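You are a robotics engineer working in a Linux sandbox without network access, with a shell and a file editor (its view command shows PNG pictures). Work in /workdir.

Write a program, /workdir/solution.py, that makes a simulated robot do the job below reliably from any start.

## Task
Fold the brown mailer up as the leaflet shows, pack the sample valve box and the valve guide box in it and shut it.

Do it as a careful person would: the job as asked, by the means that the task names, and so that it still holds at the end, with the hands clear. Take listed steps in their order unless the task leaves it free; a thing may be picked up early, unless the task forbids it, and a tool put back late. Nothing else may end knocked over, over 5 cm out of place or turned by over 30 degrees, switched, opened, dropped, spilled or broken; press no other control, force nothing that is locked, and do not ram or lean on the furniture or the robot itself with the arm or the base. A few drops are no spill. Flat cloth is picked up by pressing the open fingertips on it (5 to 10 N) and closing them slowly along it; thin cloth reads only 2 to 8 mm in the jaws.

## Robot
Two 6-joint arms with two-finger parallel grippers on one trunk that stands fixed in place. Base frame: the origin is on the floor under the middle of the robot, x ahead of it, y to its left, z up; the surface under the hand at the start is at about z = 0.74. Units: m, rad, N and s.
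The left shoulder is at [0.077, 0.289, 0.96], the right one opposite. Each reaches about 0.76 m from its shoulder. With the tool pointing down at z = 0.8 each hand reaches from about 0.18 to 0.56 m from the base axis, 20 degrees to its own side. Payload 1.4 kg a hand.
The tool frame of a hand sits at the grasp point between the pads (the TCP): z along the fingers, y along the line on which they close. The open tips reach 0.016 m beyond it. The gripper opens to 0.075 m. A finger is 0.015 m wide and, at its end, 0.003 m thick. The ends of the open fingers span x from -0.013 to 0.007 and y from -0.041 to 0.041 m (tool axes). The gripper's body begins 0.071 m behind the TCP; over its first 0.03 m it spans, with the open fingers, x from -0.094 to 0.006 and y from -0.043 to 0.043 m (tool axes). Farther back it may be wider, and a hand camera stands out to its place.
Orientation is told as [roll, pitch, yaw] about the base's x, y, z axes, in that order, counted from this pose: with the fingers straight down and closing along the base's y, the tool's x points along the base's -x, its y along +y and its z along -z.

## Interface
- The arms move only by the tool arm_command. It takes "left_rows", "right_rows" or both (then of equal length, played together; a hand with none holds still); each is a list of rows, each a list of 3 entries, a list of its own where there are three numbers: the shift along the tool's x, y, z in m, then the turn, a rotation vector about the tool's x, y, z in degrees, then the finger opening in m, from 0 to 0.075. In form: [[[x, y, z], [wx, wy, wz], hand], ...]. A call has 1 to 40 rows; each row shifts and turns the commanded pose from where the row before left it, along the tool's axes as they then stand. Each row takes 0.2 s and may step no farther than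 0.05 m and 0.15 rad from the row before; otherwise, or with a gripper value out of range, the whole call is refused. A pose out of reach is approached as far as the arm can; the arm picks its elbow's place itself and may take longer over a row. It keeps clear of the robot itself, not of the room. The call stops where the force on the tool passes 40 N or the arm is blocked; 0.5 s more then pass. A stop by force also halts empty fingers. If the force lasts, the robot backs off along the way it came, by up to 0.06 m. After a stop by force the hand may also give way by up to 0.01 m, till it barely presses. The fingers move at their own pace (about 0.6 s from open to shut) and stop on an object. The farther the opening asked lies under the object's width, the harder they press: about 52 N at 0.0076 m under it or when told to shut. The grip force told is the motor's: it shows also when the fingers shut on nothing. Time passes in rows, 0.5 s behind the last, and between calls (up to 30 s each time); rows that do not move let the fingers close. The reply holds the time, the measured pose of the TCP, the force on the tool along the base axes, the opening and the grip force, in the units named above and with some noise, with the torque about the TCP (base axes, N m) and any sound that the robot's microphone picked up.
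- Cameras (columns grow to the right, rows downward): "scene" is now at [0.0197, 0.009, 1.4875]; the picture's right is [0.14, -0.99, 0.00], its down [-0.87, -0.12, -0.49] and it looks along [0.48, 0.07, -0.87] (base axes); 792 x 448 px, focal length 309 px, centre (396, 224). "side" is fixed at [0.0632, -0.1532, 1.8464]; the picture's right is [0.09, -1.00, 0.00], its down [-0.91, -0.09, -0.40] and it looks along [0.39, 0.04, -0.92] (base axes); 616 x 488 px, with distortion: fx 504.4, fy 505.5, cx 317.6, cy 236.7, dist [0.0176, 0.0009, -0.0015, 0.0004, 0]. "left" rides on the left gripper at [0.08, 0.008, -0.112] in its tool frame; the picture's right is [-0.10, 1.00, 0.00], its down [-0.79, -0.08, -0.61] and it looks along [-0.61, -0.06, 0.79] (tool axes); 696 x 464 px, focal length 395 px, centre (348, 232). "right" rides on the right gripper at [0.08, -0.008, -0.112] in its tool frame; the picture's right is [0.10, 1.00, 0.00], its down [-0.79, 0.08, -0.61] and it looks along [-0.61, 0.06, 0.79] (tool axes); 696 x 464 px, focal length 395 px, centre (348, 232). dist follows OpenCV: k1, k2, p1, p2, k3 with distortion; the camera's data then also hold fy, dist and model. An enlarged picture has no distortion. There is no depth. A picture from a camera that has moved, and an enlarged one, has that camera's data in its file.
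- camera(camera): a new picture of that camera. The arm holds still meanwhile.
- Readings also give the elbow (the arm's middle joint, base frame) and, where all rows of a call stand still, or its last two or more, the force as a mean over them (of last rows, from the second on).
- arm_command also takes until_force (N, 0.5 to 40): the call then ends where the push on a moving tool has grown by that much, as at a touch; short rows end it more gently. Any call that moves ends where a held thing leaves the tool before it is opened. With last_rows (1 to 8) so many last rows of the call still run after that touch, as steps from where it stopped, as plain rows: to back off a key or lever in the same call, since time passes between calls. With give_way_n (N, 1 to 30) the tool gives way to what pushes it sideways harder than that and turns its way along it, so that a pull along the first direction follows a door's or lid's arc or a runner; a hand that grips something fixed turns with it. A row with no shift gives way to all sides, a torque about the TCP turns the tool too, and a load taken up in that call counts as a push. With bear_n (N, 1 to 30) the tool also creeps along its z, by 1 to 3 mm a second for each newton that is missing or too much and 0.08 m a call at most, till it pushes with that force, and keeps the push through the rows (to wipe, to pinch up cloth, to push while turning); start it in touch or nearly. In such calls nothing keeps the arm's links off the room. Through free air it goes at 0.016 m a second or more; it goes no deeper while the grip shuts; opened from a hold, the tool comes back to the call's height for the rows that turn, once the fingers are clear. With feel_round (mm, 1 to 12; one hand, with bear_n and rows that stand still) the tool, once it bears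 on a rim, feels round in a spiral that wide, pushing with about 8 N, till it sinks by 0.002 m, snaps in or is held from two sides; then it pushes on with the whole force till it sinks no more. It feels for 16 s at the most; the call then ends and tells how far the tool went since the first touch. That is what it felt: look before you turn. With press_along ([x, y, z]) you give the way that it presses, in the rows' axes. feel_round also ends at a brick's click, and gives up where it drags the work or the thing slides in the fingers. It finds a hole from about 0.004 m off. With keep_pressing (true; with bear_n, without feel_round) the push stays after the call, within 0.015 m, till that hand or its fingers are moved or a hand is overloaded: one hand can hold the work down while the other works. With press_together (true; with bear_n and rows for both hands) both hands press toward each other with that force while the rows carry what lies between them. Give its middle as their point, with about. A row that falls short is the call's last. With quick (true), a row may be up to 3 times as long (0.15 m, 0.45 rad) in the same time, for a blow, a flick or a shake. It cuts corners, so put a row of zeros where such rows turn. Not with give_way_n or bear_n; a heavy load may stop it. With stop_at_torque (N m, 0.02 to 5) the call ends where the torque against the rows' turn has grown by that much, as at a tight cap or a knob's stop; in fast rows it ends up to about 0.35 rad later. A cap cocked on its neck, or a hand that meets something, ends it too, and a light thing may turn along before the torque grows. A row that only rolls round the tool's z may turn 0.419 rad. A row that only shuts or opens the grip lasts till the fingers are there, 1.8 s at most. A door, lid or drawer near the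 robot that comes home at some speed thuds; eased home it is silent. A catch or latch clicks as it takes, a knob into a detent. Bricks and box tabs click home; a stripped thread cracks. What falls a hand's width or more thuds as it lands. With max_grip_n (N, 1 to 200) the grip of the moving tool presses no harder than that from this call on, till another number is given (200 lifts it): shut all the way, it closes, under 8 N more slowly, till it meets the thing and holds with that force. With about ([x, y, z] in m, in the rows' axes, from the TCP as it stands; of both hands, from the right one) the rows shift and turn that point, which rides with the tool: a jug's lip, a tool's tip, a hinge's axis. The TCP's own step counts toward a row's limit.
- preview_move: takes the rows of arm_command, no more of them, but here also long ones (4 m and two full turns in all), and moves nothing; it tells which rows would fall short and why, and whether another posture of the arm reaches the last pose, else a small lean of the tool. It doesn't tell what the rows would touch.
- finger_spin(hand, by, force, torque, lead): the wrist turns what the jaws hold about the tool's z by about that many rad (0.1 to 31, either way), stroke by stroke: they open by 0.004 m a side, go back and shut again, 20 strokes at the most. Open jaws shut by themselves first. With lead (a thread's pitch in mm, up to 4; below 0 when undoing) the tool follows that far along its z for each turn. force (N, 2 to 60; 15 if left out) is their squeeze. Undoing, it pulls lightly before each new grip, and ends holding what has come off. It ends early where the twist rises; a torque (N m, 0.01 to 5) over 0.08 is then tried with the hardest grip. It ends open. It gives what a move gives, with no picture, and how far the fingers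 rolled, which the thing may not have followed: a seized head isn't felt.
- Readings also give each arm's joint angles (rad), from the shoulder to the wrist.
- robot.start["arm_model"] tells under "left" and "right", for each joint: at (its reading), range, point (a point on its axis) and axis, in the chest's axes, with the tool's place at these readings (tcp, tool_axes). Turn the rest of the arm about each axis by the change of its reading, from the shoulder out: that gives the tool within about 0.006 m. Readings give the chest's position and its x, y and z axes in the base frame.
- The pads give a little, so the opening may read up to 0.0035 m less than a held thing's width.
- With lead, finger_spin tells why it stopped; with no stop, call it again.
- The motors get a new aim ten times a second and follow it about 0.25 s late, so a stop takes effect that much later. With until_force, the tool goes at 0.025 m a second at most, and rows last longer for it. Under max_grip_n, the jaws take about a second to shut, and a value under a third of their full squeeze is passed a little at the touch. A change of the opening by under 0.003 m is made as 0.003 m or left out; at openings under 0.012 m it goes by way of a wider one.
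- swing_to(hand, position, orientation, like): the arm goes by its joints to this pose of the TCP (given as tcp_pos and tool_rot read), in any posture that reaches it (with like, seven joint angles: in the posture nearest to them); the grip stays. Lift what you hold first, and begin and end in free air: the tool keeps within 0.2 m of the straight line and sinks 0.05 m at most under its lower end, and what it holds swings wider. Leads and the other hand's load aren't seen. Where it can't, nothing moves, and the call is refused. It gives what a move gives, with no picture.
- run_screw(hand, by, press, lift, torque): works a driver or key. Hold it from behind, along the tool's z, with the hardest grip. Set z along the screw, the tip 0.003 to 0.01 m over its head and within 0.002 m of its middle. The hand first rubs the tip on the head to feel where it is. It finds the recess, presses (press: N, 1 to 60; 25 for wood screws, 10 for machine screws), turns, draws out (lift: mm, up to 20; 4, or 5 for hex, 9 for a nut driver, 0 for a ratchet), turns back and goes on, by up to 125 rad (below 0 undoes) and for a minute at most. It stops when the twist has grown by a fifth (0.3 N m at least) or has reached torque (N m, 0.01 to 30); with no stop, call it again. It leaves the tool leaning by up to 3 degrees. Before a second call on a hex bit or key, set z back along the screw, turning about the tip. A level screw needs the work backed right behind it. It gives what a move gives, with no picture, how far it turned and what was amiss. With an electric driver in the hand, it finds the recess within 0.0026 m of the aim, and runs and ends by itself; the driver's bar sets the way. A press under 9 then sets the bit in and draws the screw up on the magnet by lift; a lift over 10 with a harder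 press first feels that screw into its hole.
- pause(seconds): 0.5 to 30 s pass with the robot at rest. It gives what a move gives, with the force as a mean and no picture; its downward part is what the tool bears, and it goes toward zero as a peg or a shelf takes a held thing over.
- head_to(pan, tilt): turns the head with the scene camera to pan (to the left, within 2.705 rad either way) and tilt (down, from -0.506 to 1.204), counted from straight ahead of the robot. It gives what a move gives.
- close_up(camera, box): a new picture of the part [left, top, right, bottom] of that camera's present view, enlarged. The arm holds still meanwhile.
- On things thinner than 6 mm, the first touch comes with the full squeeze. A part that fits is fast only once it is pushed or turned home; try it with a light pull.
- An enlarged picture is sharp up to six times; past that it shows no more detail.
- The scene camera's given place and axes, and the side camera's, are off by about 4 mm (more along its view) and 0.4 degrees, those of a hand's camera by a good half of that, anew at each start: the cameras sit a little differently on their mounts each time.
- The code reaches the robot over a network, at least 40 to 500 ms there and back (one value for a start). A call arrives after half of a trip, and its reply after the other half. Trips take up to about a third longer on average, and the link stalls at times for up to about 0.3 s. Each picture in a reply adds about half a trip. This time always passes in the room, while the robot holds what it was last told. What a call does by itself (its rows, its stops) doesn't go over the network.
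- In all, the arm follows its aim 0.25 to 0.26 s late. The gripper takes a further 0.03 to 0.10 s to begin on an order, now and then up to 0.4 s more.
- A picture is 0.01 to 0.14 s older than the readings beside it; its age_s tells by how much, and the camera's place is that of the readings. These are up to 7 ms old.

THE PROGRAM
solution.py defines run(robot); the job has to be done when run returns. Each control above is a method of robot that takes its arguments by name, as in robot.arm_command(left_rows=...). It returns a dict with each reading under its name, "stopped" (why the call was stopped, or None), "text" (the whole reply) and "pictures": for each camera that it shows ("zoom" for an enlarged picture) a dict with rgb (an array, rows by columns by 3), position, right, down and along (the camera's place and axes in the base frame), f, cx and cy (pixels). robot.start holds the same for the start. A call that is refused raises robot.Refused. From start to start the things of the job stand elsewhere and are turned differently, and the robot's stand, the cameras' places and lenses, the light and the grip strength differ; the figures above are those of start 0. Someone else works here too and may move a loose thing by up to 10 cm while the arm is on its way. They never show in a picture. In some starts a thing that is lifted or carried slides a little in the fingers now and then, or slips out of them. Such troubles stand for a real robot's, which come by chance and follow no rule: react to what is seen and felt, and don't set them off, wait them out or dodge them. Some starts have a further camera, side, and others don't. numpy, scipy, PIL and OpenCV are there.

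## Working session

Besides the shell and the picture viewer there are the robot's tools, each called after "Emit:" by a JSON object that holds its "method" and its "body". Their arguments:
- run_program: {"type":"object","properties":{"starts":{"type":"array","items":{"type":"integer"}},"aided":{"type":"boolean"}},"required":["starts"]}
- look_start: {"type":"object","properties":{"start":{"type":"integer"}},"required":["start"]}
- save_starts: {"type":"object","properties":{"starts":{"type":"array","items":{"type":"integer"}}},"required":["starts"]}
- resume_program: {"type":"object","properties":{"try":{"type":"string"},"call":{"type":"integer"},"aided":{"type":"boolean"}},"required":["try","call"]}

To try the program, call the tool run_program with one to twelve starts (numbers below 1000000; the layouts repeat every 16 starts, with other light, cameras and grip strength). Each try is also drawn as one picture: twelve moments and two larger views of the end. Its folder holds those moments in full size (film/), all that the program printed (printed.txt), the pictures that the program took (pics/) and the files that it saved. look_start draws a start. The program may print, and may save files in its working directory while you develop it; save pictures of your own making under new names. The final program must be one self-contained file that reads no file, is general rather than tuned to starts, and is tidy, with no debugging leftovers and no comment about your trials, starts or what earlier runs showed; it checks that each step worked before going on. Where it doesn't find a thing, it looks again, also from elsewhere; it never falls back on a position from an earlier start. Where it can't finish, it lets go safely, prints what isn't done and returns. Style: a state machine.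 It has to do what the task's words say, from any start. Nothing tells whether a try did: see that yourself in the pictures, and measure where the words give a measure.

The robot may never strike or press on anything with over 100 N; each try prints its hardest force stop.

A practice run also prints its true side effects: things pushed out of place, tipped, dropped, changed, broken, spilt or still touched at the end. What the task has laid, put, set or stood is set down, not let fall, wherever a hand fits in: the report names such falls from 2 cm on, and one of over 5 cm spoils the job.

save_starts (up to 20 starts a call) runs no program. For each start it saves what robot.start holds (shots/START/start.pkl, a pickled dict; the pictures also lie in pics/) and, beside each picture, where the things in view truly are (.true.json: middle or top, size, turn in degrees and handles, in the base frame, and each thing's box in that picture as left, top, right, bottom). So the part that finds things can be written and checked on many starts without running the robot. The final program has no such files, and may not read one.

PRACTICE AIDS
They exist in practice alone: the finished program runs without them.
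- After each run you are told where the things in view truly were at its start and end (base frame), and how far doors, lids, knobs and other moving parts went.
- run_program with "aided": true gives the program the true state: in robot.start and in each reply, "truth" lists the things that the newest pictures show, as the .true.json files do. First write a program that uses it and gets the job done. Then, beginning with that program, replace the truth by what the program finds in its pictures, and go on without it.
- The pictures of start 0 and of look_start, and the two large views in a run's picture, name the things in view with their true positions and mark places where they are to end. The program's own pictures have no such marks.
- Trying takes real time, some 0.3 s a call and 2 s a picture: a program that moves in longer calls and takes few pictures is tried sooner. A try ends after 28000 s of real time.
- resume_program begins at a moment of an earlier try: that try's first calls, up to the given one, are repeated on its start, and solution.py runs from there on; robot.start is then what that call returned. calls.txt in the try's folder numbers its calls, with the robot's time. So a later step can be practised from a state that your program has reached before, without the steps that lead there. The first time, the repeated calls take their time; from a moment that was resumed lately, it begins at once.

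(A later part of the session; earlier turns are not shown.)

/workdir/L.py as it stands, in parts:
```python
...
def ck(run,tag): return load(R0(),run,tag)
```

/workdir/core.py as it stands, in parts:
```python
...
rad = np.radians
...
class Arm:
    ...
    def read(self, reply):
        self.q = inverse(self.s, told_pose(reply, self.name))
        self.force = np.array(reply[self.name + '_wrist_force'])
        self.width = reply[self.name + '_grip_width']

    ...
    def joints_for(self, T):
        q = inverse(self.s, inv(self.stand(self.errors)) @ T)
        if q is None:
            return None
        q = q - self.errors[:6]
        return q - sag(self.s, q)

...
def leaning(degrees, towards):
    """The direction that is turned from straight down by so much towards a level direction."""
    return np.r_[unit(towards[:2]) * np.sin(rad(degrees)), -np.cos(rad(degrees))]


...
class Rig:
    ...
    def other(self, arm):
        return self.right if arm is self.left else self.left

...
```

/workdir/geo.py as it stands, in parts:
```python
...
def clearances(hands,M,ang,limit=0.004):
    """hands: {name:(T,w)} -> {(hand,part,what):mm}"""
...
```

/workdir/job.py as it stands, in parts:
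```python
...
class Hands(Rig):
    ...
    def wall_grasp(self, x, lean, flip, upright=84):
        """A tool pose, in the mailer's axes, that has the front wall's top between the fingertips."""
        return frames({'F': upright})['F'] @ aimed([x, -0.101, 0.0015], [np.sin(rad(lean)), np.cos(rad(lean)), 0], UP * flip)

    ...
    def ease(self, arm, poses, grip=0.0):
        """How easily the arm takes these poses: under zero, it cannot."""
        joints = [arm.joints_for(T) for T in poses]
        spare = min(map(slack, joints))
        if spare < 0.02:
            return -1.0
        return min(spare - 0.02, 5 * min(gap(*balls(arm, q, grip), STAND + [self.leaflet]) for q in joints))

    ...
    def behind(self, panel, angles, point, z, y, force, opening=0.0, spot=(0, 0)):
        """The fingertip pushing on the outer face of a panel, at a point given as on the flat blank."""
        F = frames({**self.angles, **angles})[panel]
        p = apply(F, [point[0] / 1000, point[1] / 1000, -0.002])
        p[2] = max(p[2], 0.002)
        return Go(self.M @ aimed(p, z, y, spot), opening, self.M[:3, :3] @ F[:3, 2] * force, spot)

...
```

```bash
cd /workdir; cat vis.py; cat dev.py; cat exp.py; cat tail.py mk.sh v.sh last.sh L.py
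```

```text
import cv2
def arc(cx,cy,r,a0,a1,n): return [(cx+r*np.cos(a),cy+r*np.sin(a)) for a in np.radians(np.linspace(a0,a1,n))]
def mirror(pts): return [(-x,y) for x,y in pts[::-1]]
def flipy(pts): return [(x,-y) for x,y in pts[::-1]]
EAR=[(90,59.7),(138,59.7),(141.5,63.5),(141.5,101),(117,115.5),(90,117.3)]
OUTER=[(93.2,-56.5),(98,-57.8),(156.4,-57.8),(156.4,57.8),(98,57.8),(93.2,56.5)]
TOP=[(156.4,-54.3),(163.1,-54),(163.1,54),(156.4,54.3)]
INNER=[(163.1,-54),(223.4,-50.7),(223.4,50.7),(163.1,54)]
WING=[(82,121.5),(91,122.5),(101,127),(112,135.5),(124,149.5),(135.5,168),(135.5,203),(82,222)]
TUCK=[(77,229.1)]+arc(54,262,23,0,90,5); TUCK=TUCK+mirror(TUCK)
FRONT=[(-90,-56.5),(-90,-119.5)]+arc(0,-119.5,11,180,0,7)+[(90,-119.5),(90,-56.5)]
# name: parent, point on hinge, hinge axis, outline (counter-clockwise, flat, mm)
PANELS={'base':(None,None,None,[(-93.2,-56.5),(93.2,-56.5),(93.2,56.5),(-93.2,56.5)]),
 'F':('base',(0,-56.5),(-1,0),FRONT),'B':('base',(0,56.5),(1,0),[(-90,56.5),(90,56.5),(90,119.5),(-90,119.5)]),
 'L':('B',(0,119.5),(1,0),[(-82,119.5),(82,119.5),(82,229.1),(-82,229.1)]),'T':('L',(0,229.1),(1,0),TUCK)}
for n,s in(('r',1),('l',-1)):
    m=(lambda p:p) if s>0 else mirror
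    PANELS.update({n+'FE':('F',(90*s,0),(0,-s),m(flipy(EAR))),n+'BE':('B',(90*s,0),(0,-s),m(EAR)),n+'O':('base',(93.2*s,0),(0,-s),m(OUTER)),
      n+'T':(n+'O',(156.4*s,0),(0,-s),m(TOP)),n+'I':(n+'T',(163.1*s,0),(0,-s),m(INNER)),n+'W':('L',(82*s,0),(0,-s),m(WING))})
SLOTS=[[(sx*86.5+a,sy*29.5+b) for a,b in((-2.3,-11.7),(-2.3,11.7),(2.3,11.7),(2.3,-11.7))] for sx in(1,-1) for sy in(1,-1)]
def frames(ang):
    out={}
    for n,(par,p,ax,_) in PANELS.items():
        if par is None: out[n]=np.eye(4); continue
        R=turn(np.array([*ax,0])*np.radians(ang.get(n,0))); c=np.array([*p,1.5])/1000
        out[n]=out[par]@pose(c-R@c,R)
    return out
def campose(c): return pose(c['position'],Rotation.from_matrix(np.column_stack([c['right'],c['down'],c['along']])).as_matrix())
def pix(c,X):
    z=np.maximum(X[...,2],1e-3); x=X[...,0]/z; y=X[...,1]/z
    if c.get('dist') is not None:
        k1,k2,p1,p2,k3=c['dist']; r=np.minimum(x*x+y*y,2); g=1+k1*r+k2*r*r+k3*r**3
        x,y=x*g+2*p1*x*y+p2*(r+2*x*x), y*g+p1*(r+2*y*y)+2*p2*x*y
    return np.stack([c['cx']-.5+c['f']*x,c['cy']-.5+c.get('fy',c['f'])*y],-1)
def flat_mask(res,half):
    n=int(2*half/res); m=np.zeros((n,n),np.uint8)
    for P_ in PANELS.values(): cv2.fillPoly(m,[np.round((np.array(P_[3])+half)/res*16-8).astype(np.int32)],1,shift=4)
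    return m
def flat_edges(step=4):
    m=flat_mask(0.5,320); X=[];N=[]
    for poly in [p[3] for p in PANELS.values()]+SLOTS:
        poly=np.array(poly,float); slot=len(poly)==4 and np.ptp(poly[:,0])<5
        for a,b in zip(poly,np.roll(poly,-1,0)):
            L=np.linalg.norm(b-a); t=(b-a)/L; nr=np.array([t[1],-t[0]])
            if L<4: continue
            k=max(1,int((L-3)/step))
            for u in (np.arange(k)+.5)/k*(L-3)+1.5:
                p=a+t*u; o=((p+nr*3.5+320)/0.5).astype(int)
                if abs(p[0])>223 and 16<abs(p[1])<43: continue
                if slot or not m[o[1],o[0]]: X.append([*p,3]); N.append([*nr,0])
    return np.array(X)/1000,np.array(N)
FX,FN=flat_edges()
def classes(rgb):
    f=cv2.GaussianBlur(rgb,(0,0),0.7).astype(np.float32)+2; r,g,b=f[...,0],f[...,1],f[...,2]
    brown=(r>1.06*g)&(r<1.55*g)&(g>1.03*b)&(g<1.8*b)&(r>45)
    green=(g>1.15*r)&(g>0.95*b)&(g>22)
    return brown,green
def sample(img,uv): return cv2.remap(img,uv[...,0].astype(np.float32),uv[...,1].astype(np.float32),cv2.INTER_LINEAR,borderMode=cv2.BORDER_CONSTANT)
def find_blank(cams,z=0.743):
    res=5.; xs=np.arange(-150,1000,res); ys=np.arange(-750,750,res); X,Y=np.meshgrid(xs,ys); W=np.stack([X/1000,Y/1000,X*0+z],-1)
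    ev=np.zeros(X.shape,np.float32)
    for c in cams:
        br,gr=classes(c['rgb']); Xc=apply(inv(campose(c)),W)
        ev+=sample(br.astype(np.float32)-gr,pix(c,Xc))*(Xc[...,2]>0.05)
    ev=np.clip(ev,-1,1); m=flat_mask(res,320); ring=cv2.dilate(m,np.ones((9,9)))-m; t=m.astype(np.float32)-ring
    best=(-1e9,)
    pad=cv2.copyMakeBorder(ev,64,63,64,63,cv2.BORDER_CONSTANT,value=0)
    for a in range(0,360,3):
        tr=cv2.warpAffine(t,cv2.getRotationMatrix2D((63.5,63.5),-a,1),(128,128))
        _,v,_,l=cv2.minMaxLoc(cv2.matchTemplate(pad,tr,cv2.TM_CCORR))
        if v>best[0]: best=(v,a,xs[l[0]]-res/2,ys[l[1]]-res/2)
    return pose([best[2]/1000,best[3]/1000,0.74],Rz(np.radians(best[1]))),best[0]/abs(t).sum()
def fit_flat(c,T,sig=(0.02,0.07),spans=(40,28,18,10,6,4,4)):
    """T: blank in camera frame. Returns refined T, information matrix (twist in camera frame), count, rms."""
    br,gr=classes(c['rgb']); red=cv2.GaussianBlur(c['rgb'][...,0].astype(np.float32),(0,0),0.8); brf=br.astype(np.float32); grf=gr.astype(np.float32)
    h,w=red.shape; T0=T.copy(); prior=np.diag([sig[0]**-2]*3+[sig[1]**-2]*3)
    for span in spans:
        Xc=apply(T,FX); u=pix(c,Xc); tan=pix(c,apply(T,FX+np.cross([0,0,1],FN)*1e-3))-u; nr=np.stack([tan[:,1],-tan[:,0]],1); nr/=np.linalg.norm(nr,axis=1)[:,None]+1e-9
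        nr*=np.sign(np.sum(nr*(pix(c,apply(T,FX+FN*1e-3))-u),1))[:,None]
        ok=(Xc[:,2]>0.04)&(u[:,0]>4)&(u[:,0]<w-5)&(u[:,1]>4)&(u[:,1]<h-5)
        if ok.sum()<12: return T0,np.zeros((6,6)),0,9
        Xc,u,nr=Xc[ok],u[ok],nr[ok]; s=np.arange(-span-1,span+2.); S=u[:,None]+s[None,:,None]*nr[:,None]
        v=sample(red,S); g=(v[:,:-2]-v[:,2:]); S=S[:,1:-1]; d=nr[:,None]
        side=(3+c['f']*0.0035/Xc[:,2])[:,None,None]
        good=(sample(brf,S-3*d)>0.6)&((sample(grf,S+3*d)>0.5)|(sample(grf,S+side*d)>0.5))
        sc=g*good/(v[:,:-2]+20)*(1-0.4*(s[1:-1]/span)**2); k=np.clip(sc.argmax(1),1,g.shape[1]-2); i=np.arange(len(k))
        a,b,e=g[i,k-1],g[i,k],g[i,k+1]; off=s[1:-1][k]+np.clip(0.5*(a-e)/np.minimum(a-2*b+e,-1e-6),-1,1)
        ok=sc[i,k]>0.08; Xc,nr,tgt=Xc[ok],nr[ok],(u+off[:,None]*nr)[ok]
        if ok.sum()<12: return T0,np.zeros((6,6)),0,9
        for it in range(4):
            r=np.sum((pix(c,Xc)-tgt)*nr,1)
            gx=np.stack([np.sum((pix(c,Xc+e*1e-5)-tgt)*nr,1)-r for e in np.eye(3)],1)/1e-5
            J=np.hstack([gx,np.cross(Xc,gx)]); scale=max(0.6,span/(3+2*it)); wt=1/(1+(r/scale)**2)**(1 if it<2 else 2)
            H=(J*wt[:,None]).T@J/(scale*3)**2; D=T@inv(T0); x0=np.r_[D[:3,3],turn_of(D[:3,:3])]
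            dx=twist(-np.linalg.solve(H+prior,J.T@(wt*r)/(scale*3)**2+prior@x0)); T=dx@T; Xc=apply(dx,Xc)
    return T,H,int((abs(r)<1.5).sum()),float(np.sqrt(np.sum(wt*r*r)/wt.sum()))
def draw(c,T,ang={},col=(255,0,255),img=None):
    img=c['rgb'].copy() if img is None else img; Fr=frames(ang)
    for n,P_ in PANELS.items():
        X=apply(T@Fr[n],np.array([[*p,3 if not ang else 1.5] for p in P_[3]])/1000)
        if X[:,2].min()>0.02: cv2.polylines(img,[np.round(pix(c,X)*16).astype(np.int32)],True,col,1,cv2.LINE_AA,4)
    return img
def calibrate(arm, views, M, hold=0.003):
    """views: (q, way, blank in camera, information). Fits the arm's errors and the blank's place."""
    m0 = flat_of(M); roots = []
    for q, way, T, H in views:
        noise = np.diag([0.0005 ** 2] * 3 + [0.002 ** 2] * 3)
        roots.append(np.linalg.cholesky(inv(inv(H + np.eye(6)) + noise)).T)
    def misfit(x):
        Mx = on_table(m0 + x[18:])
        r = [W @ twist_of(inv(arm.camera_at(q, way, x[:18])) @ Mx @ inv(T)) for (q, way, T, H), W in zip(views, roots)]
        return np.concatenate(r + [x[:18] / arm.SPREAD, x[18:] / [hold, hold, 3 * hold]])
    f = least_squares(misfit, np.r_[arm.errors, 0, 0, 0], x_scale=0.01, loss='soft_l1', f_scale=2.5)
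    arm.errors = f.x[:18]
    return f
import pickle
np.set_printoptions(precision=3,suppress=True,linewidth=200)
def P(*a): print(*a,file=open('out.txt','a'))
class Spy:
    def __init__(s,robot,n=0,known=None): s.r=robot; s.n=n; s.start=robot.start; s.Refused=robot.Refused; s.known=known or {}; s.t=0; s.g=None; s.log=[]; s.note(robot.start); s.tag=''
    def note(s,r):
        for t in r.get('truth',[]): s.known[t['name']]=t
        s.truth=list(s.known.values())
    def __getattr__(s,k):
        f=getattr(s.r,k)
        def g(**kw):
            s.n+=1; r=f(**kw); s.note(r); s.t=r.get('t',s.t)
            for a in r:
                if a in('stopped','text','t','taken','truth','pictures','chest position','chest axes','head pan, tilt','stops so far') or a.startswith('left') or a.startswith('right') or 'times' in a: continue
                P('  ~',s.n,a,str(r[a])[:70])
            if s.g is not None and 'left_tcp_pos' in r:
                h={}
                for n,a in s.g.arms.items(): h[n]=(a.tool_at(inverse(a.s,told_pose(r,n)),a.way),r[n+'_grip_width'],a.goal(),r[n+'_wrist_force'],r[n+'_finger_force'])
                pickle.dump(dict(n=s.n,hands=h,truth=s.truth,M=s.g.M,tag=s.tag,t=s.t,raw={n:(inverse(a.s,a.told),inverse(a.s,told_pose(r,n)),r[n+'_wrist_force'],r[n+'_torque']) for n,a in s.g.arms.items()}),open('log.pkl','ab'))
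            return r
        return g
SHORT={'front wall':'F','back wall':'B','lid':'L','tuck flap':'T','front ear':'FE','back ear':'BE','outer wall':'O','wall top':'T','inner wall':'I','lid wing':'W'}
def truth_angles(tr):
    o={}
    for t in tr:
        if 'now' in t:
            n=t['name'][13:]; p=''
            for w in('left ','right '):
                if n.startswith(w): p=w[0]; n=n[len(w):]
            o[p+SHORT.get(n,n)]=t['now']
    return o
def truth_M(tr):
    t=[t for t in tr if t['name']=='brown mailer']
    return on_table([*t[0]['centre'][:2],rad(t[0]['yaw'])]) if t else None
def truth_boxes(tr): return {t['name']:pose(t['centre'],Rz(rad(t['yaw']))) for t in tr if t['name'] in('sample valve box','valve guide box')}
def angs(tr,only=None):
    o=['%s=%.0f'%kv for kv in sorted(truth_angles(tr).items()) if abs(kv[1])>1.5 and (only is None or kv[0] in only)]
    return ' '.join(o+['M(%d %d %d)%d/%d'%(t['centre'][0]*1e3,t['centre'][1]*1e3,t['centre'][2]*1e3-741,t['yaw'],t['tilt']) for t in tr if t['name']=='brown mailer'])
def axes(z,y):
    z=unit(z); x=unit(np.cross(y,z)); return np.column_stack([x,np.cross(z,x),z])
def tip(M,p,z,y,off=0,ox=0):
    R=axes(z,y); return M@pose(np.array(p)/1000-R@[ox/1000,off/1000,0.015],R)
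def show(g,tag,*arms,only=None):
    o='%d %s'%(g.robot.n,tag); g.robot.tag=tag
    for a in arms:
        e=(g.M[:3,:3].T@(a.tool()[:3,3]-a.goal()[:3,3])*1000).round().astype(int)
        o+=' %s e%s F%s w%.0f'%(a.name[0],e,(g.M[:3,:3].T@a.force).round().astype(int),a.width*1000)
    P(o,angs(g.robot.truth,only))
def save(g,tag):
    r=g.robot
    pickle.dump((r.n,r.known,{k:v for k,v in g.__dict__.items() if k not in('arms','left','right','robot','reply')},{n:a.__dict__ for n,a in g.arms.items()}),open('st_%s.pkl'%tag,'wb')); P('== saved',tag,'call',r.n,'t',r.t)
def load(robot,run,tag,cls=None):
    n,known,d,arms=pickle.load(open('/workdir/runs/%s/st_%s.pkl'%(run,tag),'rb')); cls=cls or Hands; g=cls.__new__(cls); g.__dict__.update(d); g.robot=Spy(robot,n,known); g.arms={}; g.reply=robot.start
    for k,v in arms.items(): a=Arm.__new__(Arm); a.__dict__.update(v); g.arms[k]=a
    g.left,g.right=g.arms['left'],g.arms['right']; g.robot.g=g
    for a in g.arms.values(): a.__dict__.setdefault('wrench',np.zeros(6))
    g.__dict__.setdefault('leaflet',(pose([0.698,-0.425,0.873],Rz(rad(-94))),[0.21,0.097,0.133])); return g
def fresh(robot,cls=None):
    g=(cls or Hands)(Spy(robot)); g.robot.g=g; return g
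def cheat(g):
    """take the mailer's place (shifted by the known frame offset) and angles from the truth"""
    g.angles=truth_angles(g.robot.truth); g.M=g.shift@truth_M(g.robot.truth)
def run(robot):
    g=load(robot,'030_start13','B'); L,R=g.left,g.right
    def look(tag):
        g.picture('scene'); cheat(g); show(g,tag)
    g.turn_tray(LID_AWAY)
    g.go_home(); look('turned'); save(g,'T')
    for a in(R,L):
        h=g.other(a); g.hold_front(h); show(g,'hold',h)
        g.fold_ear(a,'B'); show(g,'ear',L,R)
        g.fold_ear(a,'F'); show(g,'ear',L,R)
        g.go_home(a); g.let_go(h); g.go_home(h); look('ears'); save(g,'E'+a.name[0])
_run=run
def run(robot):
    import traceback
    try: _run(robot)
    except Exception as e: P('EXC',type(e).__name__,str(e)[:200],[(f.name,f.lineno) for f in traceback.extract_tb(e.__traceback__)][1:5])
cd /workdir; cat core.py vis.py job.py dev.py ${1:-exp.py} tail.py > solution.py; python3 -c "import ast;ast.parse(open('solution.py').read())"
cd /workdir; d=$(sh last.sh); echo $d $(tail -1 $d/calls.txt); cat $d/out.txt; grep -A12 Traceback $d/printed.txt | tail -4; [ -n "$1" ] && python3 mont.py /tmp/a.png ${2:-3} ${3:-0.7} $(ls $d/pics/*.png | tail -$1); true
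ls -d /workdir/runs/* | sort | tail -1
from PIL import Image
import json,glob,time,sys
for _f in('core','vis','job','dev','geo'): exec(open('/workdir/%s.py'%_f).read())
def loadpic(p):
    p=p.replace('.png',''); c=json.load(open(p+'.json')); c['rgb']=np.array(Image.open(p+'.png').convert('RGB')); return c

class R0: start={}; Refused=Exception
def ck(run,tag): return load(R0(),run,tag)
```

```bash
cd /workdir; cat fake.py geo.py lv.py mont.py
```

```text
# offline dry run: reach, ways and (with -c) clearances at the ends of calls
import sys,pickle,os,json
from PIL import Image
src=open('/workdir/solution.py').read(); G={'__name__':'x'}; exec(src,G); exec(open('/workdir/geo.py').read(),G); G['Image']=Image; globals().update({k:v for k,v in G.items() if k[:2]!='__'})
G['P']=lambda *a:None
G['save']=lambda *a:None
G['cheat']=lambda g:g.angles.update({'Fdone':{'F':88},'Bdone':{'B':86}}.get(getattr(g,'_t',0),{}))
G['DRY']=True
def sh(g,tag,*a,**k): g.robot.tag=tag
G['show']=sh
os.chdir('/tmp'); os.path.exists('log.pkl') and os.remove('log.pkl')
class Refused(Exception): pass
class Fake:
    Refused=Refused
    def __init__(s,n):
        s.start=pickle.load(open('/workdir/shots/%d/start.pkl'%n,'rb'))
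        t=json.load(open('/workdir/shots/%d/pics/000_scene.true.json'%n)); s.start['truth']=t if isinstance(t,list) else t['things']
        s.T={a:told_pose(s.start,a) for a in SIDE}; s.w={a:0.075 for a in SIDE}; s.g=None; s.seen={}
    def rep(s):
        r={'stopped':None,'t':0,'pictures':{**s.start['pictures'],'zoom':s.start['pictures']['scene']}}
        for a in SIDE:
            r[a+'_tcp_pos']=s.T[a][:3,3]; r[a+'_tool_rot']=Rotation.from_matrix(s.T[a][:3,:3]@DOWN).as_euler('xyz'); r[a+'_wrist_force']=[0,0,0]; r[a+'_grip_width']=s.w[a]; r[a+'_finger_force']=0; r[a+'_torque']=[0,0,0]
        return r
    def swing_to(s,hand,position,orientation,like):
        s.T[hand]=pose(position,Rotation.from_euler('xyz',orientation).as_matrix()@DOWN); return s.rep()
    def arm_command(s,**k):
        for a in SIDE:
            for r in k.get(a+'_rows',[]):
                assert norm(r[0])<=0.05 and norm(rad(r[1]))<=0.15 and 0<=r[2]<=0.075,r
                s.T[a]=s.T[a]@twist(np.r_[r[0],rad(r[1])]); s.w[a]=r[2]
        return s.rep()
    def __getattr__(s,k): return lambda **kw:s.rep()
f=Fake(int(sys.argv[1]))
ol=G['load']
def ld(robot,*a,**k):
    f.start.pop('truth'); g=ol(robot,*a,**k)
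    for n,arm in g.arms.items(): f.T[n]=arm.told.copy(); f.w[n]=arm.grip; arm.q=arm.aim.copy()
    return g
def sv(g):
    g.go_home()
    if g.M is None: g.M=truth_M(g.robot.truth)
G['Hands'].survey=sv; G['Hands'].learn_arm=lambda g,a,n:0; G['Hands'].see_flat=lambda g:0
G['load']=ld; G['LAG'][:]=0; G['PLAY'][:]=0
def tr(g,arm,T,*a,_o=G['Rig'].travel,**k):
    try: return _o(g,arm,T,*a,**k)
    except Stuck:
        q=arm.joints_for(T); print('goal',T[:3,3],'q',q,'slack',slack(q))
        if q is not None:
            o=g.other(arm); print('rooms',[round(gap(*balls(arm,q,0),[b]),3) for b in [BENCH,g.leaflet]+STAND],'obst',gap(*balls(arm,q,0),g.obstacles()),'all',g.room(arm,q,0,[g.leaflet],balls(o,o.q,o.width)))
        raise
G['Rig'].travel=tr
if len(sys.argv)>2:
    REP={}; lim=float(sys.argv[2])/1000
    def fo(g,paths,*a,_o=G['Rig'].follow,**k):
        import inspect; st=inspect.stack(); fr=[x for x in st if x.function=='run'][0]; i=st.index(fr)
        key=(fr.lineno,st[i-1].function,'travel' if any(x.function in('travel','tr') for x in st) else '')
        if REP.get('key')!=key: flush(); REP['key']=key
        for marks in list(zip(*paths.values()))[::-1][::1 if not key[2] else 2]:
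            h={n:(x.goal(),max(x.grip,0.003)) for n,x in g.arms.items()}
            for x,m in zip(paths,marks): h[x.name]=(x.tool_at(m[0],np.zeros(6)),m[1])
            for kk,v in clearances(h,g.M,g.angles,lim).items():
                if kk[0] in[x.name[0] for x in paths] or kk[2]=='LEFT': REP.setdefault('c',{})[kk]=min(v,REP.get('c',{}).get(kk,99))
        return _o(g,paths,*a,**k)
    def flush():
        if REP.get('c'): print(*REP['key'],' '.join('%s.%s/%s=%d'%(*k,v) for k,v in REP['c'].items() if not(k[1]=='tip' and k[2] in('table','base'))))
        REP.clear()
    G['Rig'].follow=fo
    import atexit; atexit.register(flush)
try: G['_run'](f); print('dry run ok')
except Stuck as e:
    import traceback; print('STUCK',e,[(x.name,x.lineno) for x in traceback.extract_tb(e.__traceback__)][1:5])
# offline geometry: clearances and rendering
from scipy.spatial import ConvexHull
def box(x0,x1,y0,y1,z0,z1): return np.array([[x,y,z] for x in(x0,x1) for y in(y0,y1) for z in(z0,z1)],float)
def capsule(a,b,r,n=8):
    a,b=np.array(a,float),np.array(b,float); d=unit(b-a); u=unit(np.cross(d,[.3,.5,.81])); v=np.cross(d,u)
    ring=np.array([u*np.cos(t)+v*np.sin(t) for t in np.arange(n)*2*np.pi/n])*r
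    return np.vstack([a+ring,b+ring])
SEC=[(15,-5,6.5,2.5),(-10,-27,7.3,6),(-25,-39,8,13),(-43,-55,8.6,21),(-55,-90,9,25),(-63,-90,9,25)]
class Piece:
    def __init__(s,name,V):
        s.name=name; s.V=V; h=ConvexHull(V); s.E=np.unique(h.equations.round(7),axis=0); s.F=h.simplices; s.N=h.equations[:,:3]
        ed={tuple(sorted((f[i],f[(i+1)%3]))) for f in s.F for i in range(3)}
        s.P=np.vstack([np.linspace(V[a],V[b],int(norm(V[a]-V[b])/0.008)+2) for a,b in ed])
def mk_hand():
    o=[]
    for sg in(1,-1):
        for k in range(len(SEC)-1):
            V=[[x,sg*y,z] for z,x0,x1,t in SEC[k:k+2] for x in(x0,x1) for y in(0,t)]
            o.append((Piece('tip' if k==0 else 'finger',np.array(V)/1000),sg))
    for n,V in(('body',box(-94,6,-43,43,-90,-63)),('motor',capsule((-44,0,-90),(-44,0,-150),29)),('cam',box(76,104,-22,22,-134,-106)),('stick',capsule((-20,0,-125),(80,0,-125),8)),('wrist',capsule((-44,0,-140),(-44,0,-200),36))):
        o.append((Piece(n,V/1000),0))
    return o
HANDP=mk_hand()
def hand_pieces(T,w,s=None,arm=True):
    o=[(p,T@pose([0,sg*w/2,0])) for p,sg in HANDP]
    q=inverse(s,T) if s and arm else None
    if q is not None:
        p,R,_=links(s,q)
        o+=[(Piece(n,capsule(a,b,r)),np.eye(4)) for n,a,b,r in(('j5',p[4]+R[:,0]*.035,p[4]+R[:,0]*.095,0.034),('j4',p[4],p[3]+unit(p[3]-p[4])*0.03,0.042),('fore',p[3],p[2],0.04),('upper',p[2],p[1],0.045))]
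    return o
def panel_pts(n,step=3):
    poly=np.array(PANELS[n][3],np.float32); lo,hi=poly.min(0),poly.max(0)
    g=[(x,y) for x in np.arange(lo[0],hi[0],step*2) for y in np.arange(lo[1],hi[1],step*2) if cv2.pointPolygonTest(poly,(float(x),float(y)),False)>=0]
    for a,b in zip(poly,np.roll(poly,-1,0)): g+=list(np.linspace(a,b,int(norm(a-b)/step)+2))
    return np.array([[*p,1.5] for p in g])/1000
PP={n:panel_pts(n) for n in PANELS}
def dist(piece,T,X):
    Y=apply(inv(T),X); return (Y@piece.E[:,:3].T+piece.E[:,3]).max(1).min()
PLATE=Piece('plate',box(-.15,.125,-.42,.42,.885,.90))
def clearances(hands,M,ang,limit=0.004):
    """hands: {name:(T,w)} -> {(hand,part,what):mm}"""
    out={}; Fr=frames(ang); W={n:apply(M@Fr[n],PP[n]) for n in PANELS}; hp={h:hand_pieces(T,w,SIDE[h]) for h,(T,w) in hands.items()}
    def note(k,d,lim=limit):
        if d<lim: out[k]=min(out.get(k,99),round(d*1000))
    for h,ps in hp.items():
        for p,T in ps:
            V=apply(T,p.V); lo,hi=V.min(0)-0.02,V.max(0)+0.02
            note((h[0],p.name,'table'),V[:,2].min()-TABLE)
            if lo[0]<0.16 and p.name!='upper': note((h[0],p.name,'plate'),dist(PLATE,np.eye(4),apply(T,p.P)),0.03)
            for n,X in W.items():
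                X=X[((X>lo)&(X<hi)).all(1)]
                if len(X): note((h[0],p.name,n),dist(p,T,X)-0.0015)
    if len(hp)==2:
        X=np.vstack([apply(T,p.P) for p,T in hp['left']])
        for p,T in hp['right']: note(('r',p.name,'LEFT'),dist(p,T,X),0.02)
    return out
def render(hands,M,ang,eye=(-300,-750,550),at=(0,20,60),f=1000,size=(520,400),extra=[],text='',arm=False):
    eye=apply(M,np.array(eye)/1000); at=apply(M,np.array(at)/1000); z=unit(at-eye); x=unit(np.cross(z,[0,0.001,1])); C=inv(pose(eye,np.column_stack([x,np.cross(z,x),z])))
    Wd,H=size; img=np.zeros((H,Wd,3),np.uint8); img[:]=(70,120,90); zb=np.zeros((H,Wd)); ids=np.zeros((H,Wd),int); cnt=[0]
    def face(V,col,n=None):
        X=apply(C,V)
        if X[:,2].min()<0.03: return
        uv=X[:,:2]/X[:,2:]*f+[Wd/2,H/2]; x0,y0=np.maximum(uv.min(0).astype(int),0); x1,y1=np.minimum(uv.max(0).astype(int)+2,[Wd,H])
        if x1<=x0 or y1<=y0: return
        m=np.zeros((y1-y0,x1-x0),np.uint8); cv2.fillPoly(m,[np.round((uv-[x0,y0])*16).astype(np.int32)],1,shift=4)
        nr=np.linalg.svd(X-X.mean(0))[2][2]; d=nr@X[0]
        if abs(d)<1e-5: return
        u,v=np.meshgrid((np.arange(x0,x1)-Wd/2)/f,(np.arange(y0,y1)-H/2)/f); iz=np.clip((nr[0]*u+nr[1]*v+nr[2])/d,1/X[:,2].max(),1/X[:,2].min())
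        k=(m>0)&(iz>zb[y0:y1,x0:x1]); zb[y0:y1,x0:x1][k]=iz[k]; img[y0:y1,x0:x1][k]=np.array(col)*(0.55+0.45*abs(nr@unit([.3,.6,.75]))); ids[y0:y1,x0:x1][k]=cnt[0]
    Fr=frames(ang)
    for n,P_ in PANELS.items(): cnt[0]+=1; face(apply(M@Fr[n],np.array([[*p,1.5] for p in P_[3]])/1000),(225,185,130))
    items=[(p,T,(110,130,230) if h=='left' else (230,110,110)) for h,(T0,w) in hands.items() for p,T in hand_pieces(T0,w,SIDE[h],arm)]+extra
    for p,T,col in items:
        cnt[0]+=1; V=apply(T,p.V)
        for fa in p.F: face(V[fa],col)
    e=(ids!=np.roll(ids,1,0))|(ids!=np.roll(ids,1,1)); img[e]=img[e]*0.4
    cv2.putText(img,text,(4,14),0,0.45,(255,255,255),1,cv2.LINE_AA)
    return img
def sheet(imgs,cols=3,out='/tmp/a.png'):
    while len(imgs)%cols: imgs.append(imgs[0]*0)
    Image.fromarray(np.vstack([np.hstack(imgs[i:i+cols]) for i in range(0,len(imgs),cols)])).save(out)
import sys,pickle
exec(open('/workdir/L.py').read())
exec(open('/workdir/geo.py').read())
exec(open('/workdir/dev.py').read())
def logs(d):
    f=open(d+'/log.pkl','rb'); o=[]
    while True:
        try: o.append(pickle.load(f))
        except EOFError: return o
if __name__=='__main__':
    import subprocess
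    d=sys.argv[1] if len(sys.argv)>1 and sys.argv[1]!='-' else subprocess.check_output(['sh','last.sh']).decode().strip()
    if len(sys.argv)>2 and sys.argv[2][0]=='r':
        eye=eval(sys.argv[2][1:] or '(-650,-450,450)'); E={e['n']:e for e in logs(d)}; ims=[]
        for n in map(int,sys.argv[3:]):
            e=E[max(k for k in E if k<=n)]; h={k:v[:2] for k,v in e['hands'].items()}; an=truth_angles(e['truth'])
            ims.append(render(h,e['M'],an,eye=eye,size=(420,320),f=900,text='%d %s'%(e['n'],e['tag']))); print(e['n'],clearances(h,e['M'],an))
        sheet(ims,3); sys.exit()
    a,b=(int(sys.argv[2]),int(sys.argv[3])) if len(sys.argv)>3 else (0,999)
    for e in logs(d):
        if a<=e['n']<=b:
            s='%d'%e['n']; Mi=inv(e['M'])
            for h,(T,w,G,F,ff) in e['hands'].items():
                if abs(T[1,3])<0.47 or T[2,3]<0.95: s+=' %s%s e%s F%s w%.0f'%(h[0],(apply(Mi@T,[0,0,TIP])*1000).round().astype(int),(Mi[:3,:3]@(T-G)[:3,3]*1000).round().astype(int),np.round(Mi[:3,:3]@F).astype(int),w*1000)
            print(s,angs(e['truth']))
import sys
from PIL import Image
out=sys.argv[1]; cols=int(sys.argv[2]); sc=float(sys.argv[3])
ims=[Image.open(f).convert('RGB') for f in sys.argv[4:]]
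ims=[i.resize((int(i.width*sc),int(i.height*sc)),Image.LANCZOS) if sc!=1 else i for i in ims]
w=max(i.width for i in ims);h=max(i.height for i in ims)
W=Image.new('RGB',(w*cols,h*((len(ims)+cols-1)//cols)))
for k,i in enumerate(ims): W.paste(i,((k%cols)*w,(k//cols)*h))
W.save(out)
```

```bash
cd /workdir; ls runs/031_start13 runs/031_start13/pics runs/031_start13/film; cat runs/031_start13/out.txt; python3 lv.py runs/031_start13 198 245
```

```text
runs/031_start13:
calls.txt
film
film.png
log.pkl
out.txt
pics
printed.txt
solution.py
st_El.pkl
st_Er.pkl
st_T.pkl

runs/031_start13/film:
00_363s.png
01_383s.png
02_427s.png
03_458s.png
04_474s.png
05_502s.png
06_544s.png
07_579s.png
08_598s.png
09_636s.png
10_681s.png
11_681s.png

runs/031_start13/pics:
228_scene.json
228_scene.png
241_scene.json
241_scene.png
267_scene.json
267_scene.png
291_scene.json
291_scene.png
198 turned B=82 F=80 T=19 lFE=-8 rFE=-8 M(377 -3 0)-90/0
== saved T call 198 t 513.4
204 hold l e[ 0 -3 -1] F[ 0  0 12] w3 B=80 F=86 T=19 lFE=-8 rFE=-8 M(377 -2 1)-90/0
212 ear l e[-1 -3 -1] F[ 0 -1 12] w3 r e[0 2 0] F[1 1 0] w0 B=64 F=85 T=19 lFE=-8 rBE=91 rFE=-8 rW=49 M(379 0 1)-89/0
217 ear l e[-1 -3 -2] F[ 0  1 12] w3 r e[-1  1 -1] F[-1  0 -2] w0 B=64 F=85 T=19 lFE=-8 rBE=91 rFE=103 rW=49 M(378 0 1)-90/0
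222 ears B=64 F=86 T=19 lFE=-8 rBE=91 rFE=103 rW=49 M(378 -1 0)-90/0
== saved Er call 222 t 597.9
226 hold r e[ 2 -1 -5] F[ 1  0 14] w3 B=65 F=86 T=19 lFE=-8 rBE=91 rFE=103 rW=48 M(377 0 0)-89/0
231 ear l e[-1  0  1] F[ 0  1 -1] w0 r e[ 2 -2 -5] F[ 2  0 14] w3 B=63 F=86 T=19 lBE=97 lFE=-8 rBE=91 rFE=103 rW=48 M(377 0 0)-89/0
239 ear l e[-1 -2  0] F[ 1 -1 -2] w0 r e[ 2 -2 -5] F[ 1  0 14] w3 B=63 F=85 T=19 lBE=97 lFE=103 rBE=91 rFE=103 rW=48 M(377 0 1)-89/0
244 ears B=63 F=86 T=19 lBE=97 lFE=103 rBE=91 rFE=103 rW=48 M(377 0 0)-89/0
== saved El call 244 t 680.9
199 l[-49 -62  91] e[ 1 -2  0] F[0 1 1] w40 B=82 F=80 T=19 lFE=-8 rFE=-8 M(377 -3 0)-90/0
200 l[-50 -63  45] e[ 0 -3 -1] F[-1 -1  1] w40 B=82 F=80 T=19 lFE=-8 rFE=-8 M(377 -3 0)-90/0
201 l[-52 -61  45] e[-2 -1 -1] F[-1 -1  1] w40 B=82 F=80 T=19 lFE=-8 rFE=-8 M(377 -3 0)-90/0
202 l[-50 -59  47] e[0 1 1] F[-1 -1  0] w40 B=82 F=80 T=19 lFE=-8 rFE=-8 M(377 -3 0)-90/0
203 l[-49 -58  47] e[1 2 1] F[-1 -1  0] w3 B=80 F=86 T=19 lFE=-8 rFE=-8 M(377 -2 1)-90/0
204 l[-50 -63  44] e[ 0 -3 -1] F[ 0  0 12] w3 B=80 F=86 T=19 lFE=-8 rFE=-8 M(377 -2 1)-90/0
205 l[-50 -63  44] e[ 0 -3 -1] F[ 1  0 11] w3 r[174  80  35] e[ 1 -1 -2] F[0 0 0] w0 B=80 F=86 T=19 lFE=-8 rFE=-8 M(377 -2 1)-90/0
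206 l[-50 -63  44] e[ 0 -3 -1] F[ 1  0 12] w3 r[138  83  18] e[5 3 2] F[4 1 2] w0 B=80 F=86 T=19 lFE=-8 rFE=-8 M(378 -2 0)-90/0
207 l[-50 -63  44] e[ 0 -3 -1] F[ 0  0 11] w3 r[136  82  18] e[3 2 2] F[ 5 -1  2] w0 B=80 F=85 T=19 lFE=-8 rFE=-8 M(378 -1 0)-90/0
208 l[-50 -63  44] e[ 0 -3 -1] F[ 1  1 13] w3 r[137  82  18] e[4 2 1] F[ 3 -1  2] w0 B=80 F=85 T=19 lFE=-8 rFE=-8 M(378 -1 0)-89/0
209 l[-50 -63  44] e[ 0 -3 -1] F[ 1  0 12] w3 r[137  82  17] e[4 2 1] F[ 4 -1  2] w0 B=80 F=85 T=19 lFE=-8 rFE=-8 M(378 -1 0)-89/0
210 l[-51 -63  44] e[-1 -3 -1] F[ 1 -1 11] w3 r[54 53 39] e[1 5 2] F[ 1 -2  1] w0 B=63 F=85 T=19 lFE=-8 rBE=152 rFE=-8 rW=49 M(379 0 0)-89/0
211 l[-51 -63  44] e[-1 -3 -1] F[ 1  0 12] w3 r[54 54 39] e[1 6 3] F[ 0 -2  2] w0 B=63 F=85 T=19 lFE=-8 rBE=152 rFE=-8 rW=49 M(379 0 0)-89/0
212 l[-51 -63  44] e[-1 -3 -1] F[ 0 -1 12] w3 r[113  -6  90] e[0 2 0] F[1 1 0] w0 B=64 F=85 T=19 lFE=-8 rBE=91 rFE=-8 rW=49 M(379 0 1)-89/0
213 l[-51 -63  44] e[-1 -3 -1] F[ 0  0 12] w3 r[172 -84  34] e[-1 -3 -2] F[0 0 1] w0 B=64 F=85 T=19 lFE=-8 rBE=91 rFE=-8 rW=49 M(379 0 1)-89/0
214 l[-51 -63  44] e[-1 -3 -1] F[ 1 -1 11] w3 r[134 -81  15] e[ 1  0 -1] F[1 0 0] w0 B=64 F=85 T=19 lFE=-8 rBE=91 rFE=-8 rW=49 M(379 0 1)-89/0
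215 l[-51 -63  44] e[-1 -3 -1] F[-1  0 12] w3 r[ 54 -49  34] e[ 1  0 -3] F[ 0  3 -1] w0 B=64 F=85 T=19 lFE=-8 rBE=91 rFE=172 rW=49 M(379 0 1)-89/0
216 l[-51 -63  44] e[-1 -3 -2] F[-1  0 13] w3 r[ 54 -50  34] e[ 1  0 -3] F[ 1  2 -1] w0 B=64 F=85 T=19 lFE=-8 rBE=91 rFE=172 rW=49 M(378 0 1)-90/0
217 l[-51 -63  44] e[-1 -3 -2] F[ 0  1 12] w3 r[132 -25  90] e[-1  1 -1] F[-1  0 -2] w0 B=64 F=85 T=19 lFE=-8 rBE=91 rFE=103 rW=49 M(378 0 1)-90/0
218 l[-51 -63  44] e[-1 -3 -2] F[ 0  0 13] w3 B=64 F=86 T=19 lFE=-8 rBE=91 rFE=103 rW=49 M(378 0 1)-90/0
219 l[-49 -60  47] e[1 0 1] F[-1 -1  0] w40 B=64 F=86 T=19 lFE=-8 rBE=91 rFE=103 rW=49 M(378 -1 0)-90/0
220 l[-50 -59  91] e[0 1 1] F[ 1  1 -1] w40 B=64 F=86 T=19 lFE=-8 rBE=91 rFE=103 rW=49 M(378 -1 0)-90/0
221 B=64 F=86 T=19 lFE=-8 rBE=91 rFE=103 rW=49 M(378 -1 0)-90/0
223 r[ 50 -59  91] e[0 1 0] F[-1  3 -1] w40 B=64 F=86 T=19 lFE=-8 rBE=91 rFE=103 rW=48 M(378 -1 0)-90/0
224 r[ 50 -60  44] e[ 0  0 -2] F[1 1 1] w40 B=64 F=86 T=19 lFE=-8 rBE=91 rFE=103 rW=48 M(378 -1 0)-90/0
225 r[ 50 -61  43] e[ 0 -1 -3] F[0 0 0] w3 B=65 F=86 T=19 lFE=-8 rBE=91 rFE=103 rW=48 M(377 0 1)-89/0
226 r[ 52 -61  41] e[ 2 -1 -5] F[ 1  0 14] w3 B=65 F=86 T=19 lFE=-8 rBE=91 rFE=103 rW=48 M(377 0 0)-89/0
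227 l[-173   83   32] e[ 0 -2 -1] F[ 0 -1  1] w0 r[ 52 -61  41] e[ 2 -2 -5] F[ 1  0 14] w3 B=65 F=86 T=19 lFE=-8 rBE=91 rFE=103 rW=48 M(377 0 0)-89/0
228 l[-132   83   12] e[ 1 -1  0] F[-1  0  1] w0 r[ 52 -61  41] e[ 2 -2 -5] F[ 2  0 13] w3 B=65 F=86 T=19 lFE=-8 rBE=91 rFE=103 rW=48 M(377 0 0)-89/0
229 l[-55  59  38] e[-2  0  1] F[ 0 -1  3] w0 r[ 52 -62  41] e[ 2 -2 -5] F[ 1  1 12] w3 B=60 F=86 T=19 lBE=162 lFE=-8 rBE=91 rFE=103 rW=48 M(377 0 0)-89/0
230 l[-55  60  38] e[-2  1  1] F[-1 -2  1] w0 r[ 52 -62  41] e[ 2 -2 -5] F[ 0  1 13] w3 B=60 F=86 T=19 lBE=162 lFE=-8 rBE=91 rFE=103 rW=48 M(377 0 0)-89/0
231 l[-114    4  100] e[-1  0  1] F[ 0  1 -1] w0 r[ 52 -62  41] e[ 2 -2 -5] F[ 2  0 14] w3 B=63 F=86 T=19 lBE=97 lFE=-8 rBE=91 rFE=103 rW=48 M(377 0 0)-89/0
232 l[-173  -78   38] e[0 1 0] F[ 1 -1  1] w0 r[ 52 -62  41] e[ 2 -2 -5] F[ 1  1 13] w3 B=63 F=86 T=19 lBE=97 lFE=-8 rBE=91 rFE=103 rW=48 M(377 0 0)-89/0
233 l[-134  -82   15] e[-1 -2 -2] F[0 1 1] w0 r[ 52 -62  41] e[ 2 -2 -5] F[ 1  0 13] w3 B=63 F=86 T=19 lBE=97 lFE=-8 rBE=91 rFE=103 rW=48 M(377 0 0)-89/0
234 l[-134  -82   16] e[-1 -3 -1] F[ 0  0 -2] w0 r[ 52 -62  41] e[ 2 -2 -5] F[ 1  0 13] w3 B=63 F=86 T=19 lBE=97 lFE=-8 rBE=91 rFE=103 rW=48 M(377 0 0)-89/0
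235 l[-132  -76   19] e[2 3 2] F[-1  0 -2] w0 r[ 52 -62  41] e[ 2 -2 -5] F[ 1  0 13] w3 B=63 F=86 T=19 lBE=97 lFE=-8 rBE=91 rFE=103 rW=48 M(377 0 0)-89/0
236 l[-132  -81   18] e[ 1 -2  0] F[0 0 1] w0 r[ 52 -62  41] e[ 2 -2 -5] F[ 1  0 13] w3 B=63 F=86 T=19 lBE=97 lFE=-8 rBE=91 rFE=103 rW=48 M(377 0 0)-89/0
237 l[-54 -51  35] e[ 0 -5 -1] F[ 0  3 -1] w0 r[ 52 -62  41] e[ 2 -2 -5] F[ 1  0 15] w3 B=63 F=86 T=19 lBE=97 lFE=172 rBE=91 rFE=103 rW=48 M(377 0 1)-90/0
238 l[-54 -52  35] e[-1 -6 -1] F[ 0  2 -1] w0 r[ 52 -62  41] e[ 2 -2 -5] F[ 1  0 13] w3 B=63 F=85 T=19 lBE=97 lFE=172 rBE=91 rFE=103 rW=48 M(377 0 1)-89/0
239 l[-134  -25   87] e[-1 -2  0] F[ 1 -1 -2] w0 r[ 52 -62  41] e[ 2 -2 -5] F[ 1  0 14] w3 B=63 F=85 T=19 lBE=97 lFE=103 rBE=91 rFE=103 rW=48 M(377 0 1)-89/0
240 r[ 52 -62  41] e[ 2 -2 -5] F[ 2  0 14] w3 B=63 F=86 T=19 lBE=97 lFE=103 rBE=91 rFE=103 rW=48 M(377 0 0)-89/0
241 r[ 49 -61  43] e[-1 -1 -3] F[0 0 1] w40 B=63 F=86 T=19 lBE=97 lFE=103 rBE=91 rFE=103 rW=48 M(377 0 0)-89/0
242 r[ 48 -59  91] e[-2  0  0] F[ 1  0 -1] w40 B=63 F=86 T=19 lBE=97 lFE=103 rBE=91 rFE=103 rW=48 M(377 0 0)-89/0
243 B=63 F=86 T=19 lBE=97 lFE=103 rBE=91 rFE=103 rW=48 M(377 0 0)-89/0
```

```bash
cd /workdir; cat > t1.py <<'E'
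exec(open('/workdir/L.py').read())
g=ck('031_start13','T'); L,R=g.left,g.right
for B in (76,84):
  g.angles={'B':B,'F':86,'T':19,'lFE':-8,'rFE':-8,'lBE':-4,'rBE':-4}
  for arm in (R,L):
    h=g.other(arm); H=g.M@g.wall_grasp(-0.05*h.s,42*h.s,h.s,86)
    side=-arm.s; ear=arm.name[0]+'BE'
    for flip in (1,-1):
      s='B%d %s f%d '%(B,arm.name,flip); ims=[]
      for a in (-8,20,50,80,110,130,155):
        heading=np.interp(a,(0,150),(-5,65))
        towards=-side*np.cos(rad(heading))*X+np.sin(rad(heading))*Y
        go=g.behind(ear,{ear:a},(side*130,69),leaning(50,towards),towards*flip,1)
        q=arm.joints_for(go.pose)
        c=clearances({arm.name:(go.pose,0.002),h.name:(H,0.003)},g.M,{**g.angles,ear:a},0.012)
        s+='\n   %d ease %.2f '%(a,g.ease(arm,[go.pose]))+' '.join('%s/%s=%d'%(k[1],k[2],v) for k,v in c.items() if (k[0]==arm.name[0] or k[2]=='LEFT') and k[1]!='tip')
      if 'ease -1' not in s: print(s)
E
python3 t1.py
```

```text
B76 right f1 
   -8 ease -0.01 finger/rBE=1
   20 ease 0.20 finger/rBE=3
   50 ease 0.49 finger/rBE=6
   80 ease 0.37 finger/rBE=9
   110 ease 0.31 body/rFE=9
   130 ease 0.24 body/rFE=-1
   155 ease 0.22 body/F=3 body/rFE=1
B76 left f-1 
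   -8 ease 0.65 finger/lBE=1
   20 ease 0.66 finger/lBE=3
   50 ease 0.47 finger/lBE=6
   80 ease 0.35 finger/lBE=9
   110 ease 0.29 body/lFE=9
   130 ease 0.22 body/lFE=-1
   155 ease 0.21 body/F=3 body/lFE=0
B84 right f1 
   -8 ease -0.00 finger/rBE=1
   20 ease 0.21 finger/rBE=3
   50 ease 0.48 finger/rBE=5
   80 ease 0.36 finger/rBE=8
   110 ease 0.29 finger/rBE=11 body/rFE=7
   130 ease 0.22 finger/rFE=10 body/rFE=-1
   155 ease 0.21 body/F=2 body/rFE=-2
B84 left f-1 
   -8 ease 0.65 finger/lBE=1
   20 ease 0.65 finger/lBE=3
   50 ease 0.46 finger/lBE=5
   80 ease 0.34 finger/lBE=8
   110 ease 0.27 finger/lBE=11 body/lFE=7
   130 ease 0.21 finger/lFE=11 body/lFE=-1
   155 ease 0.20 body/F=2 body/lFE=-1
```

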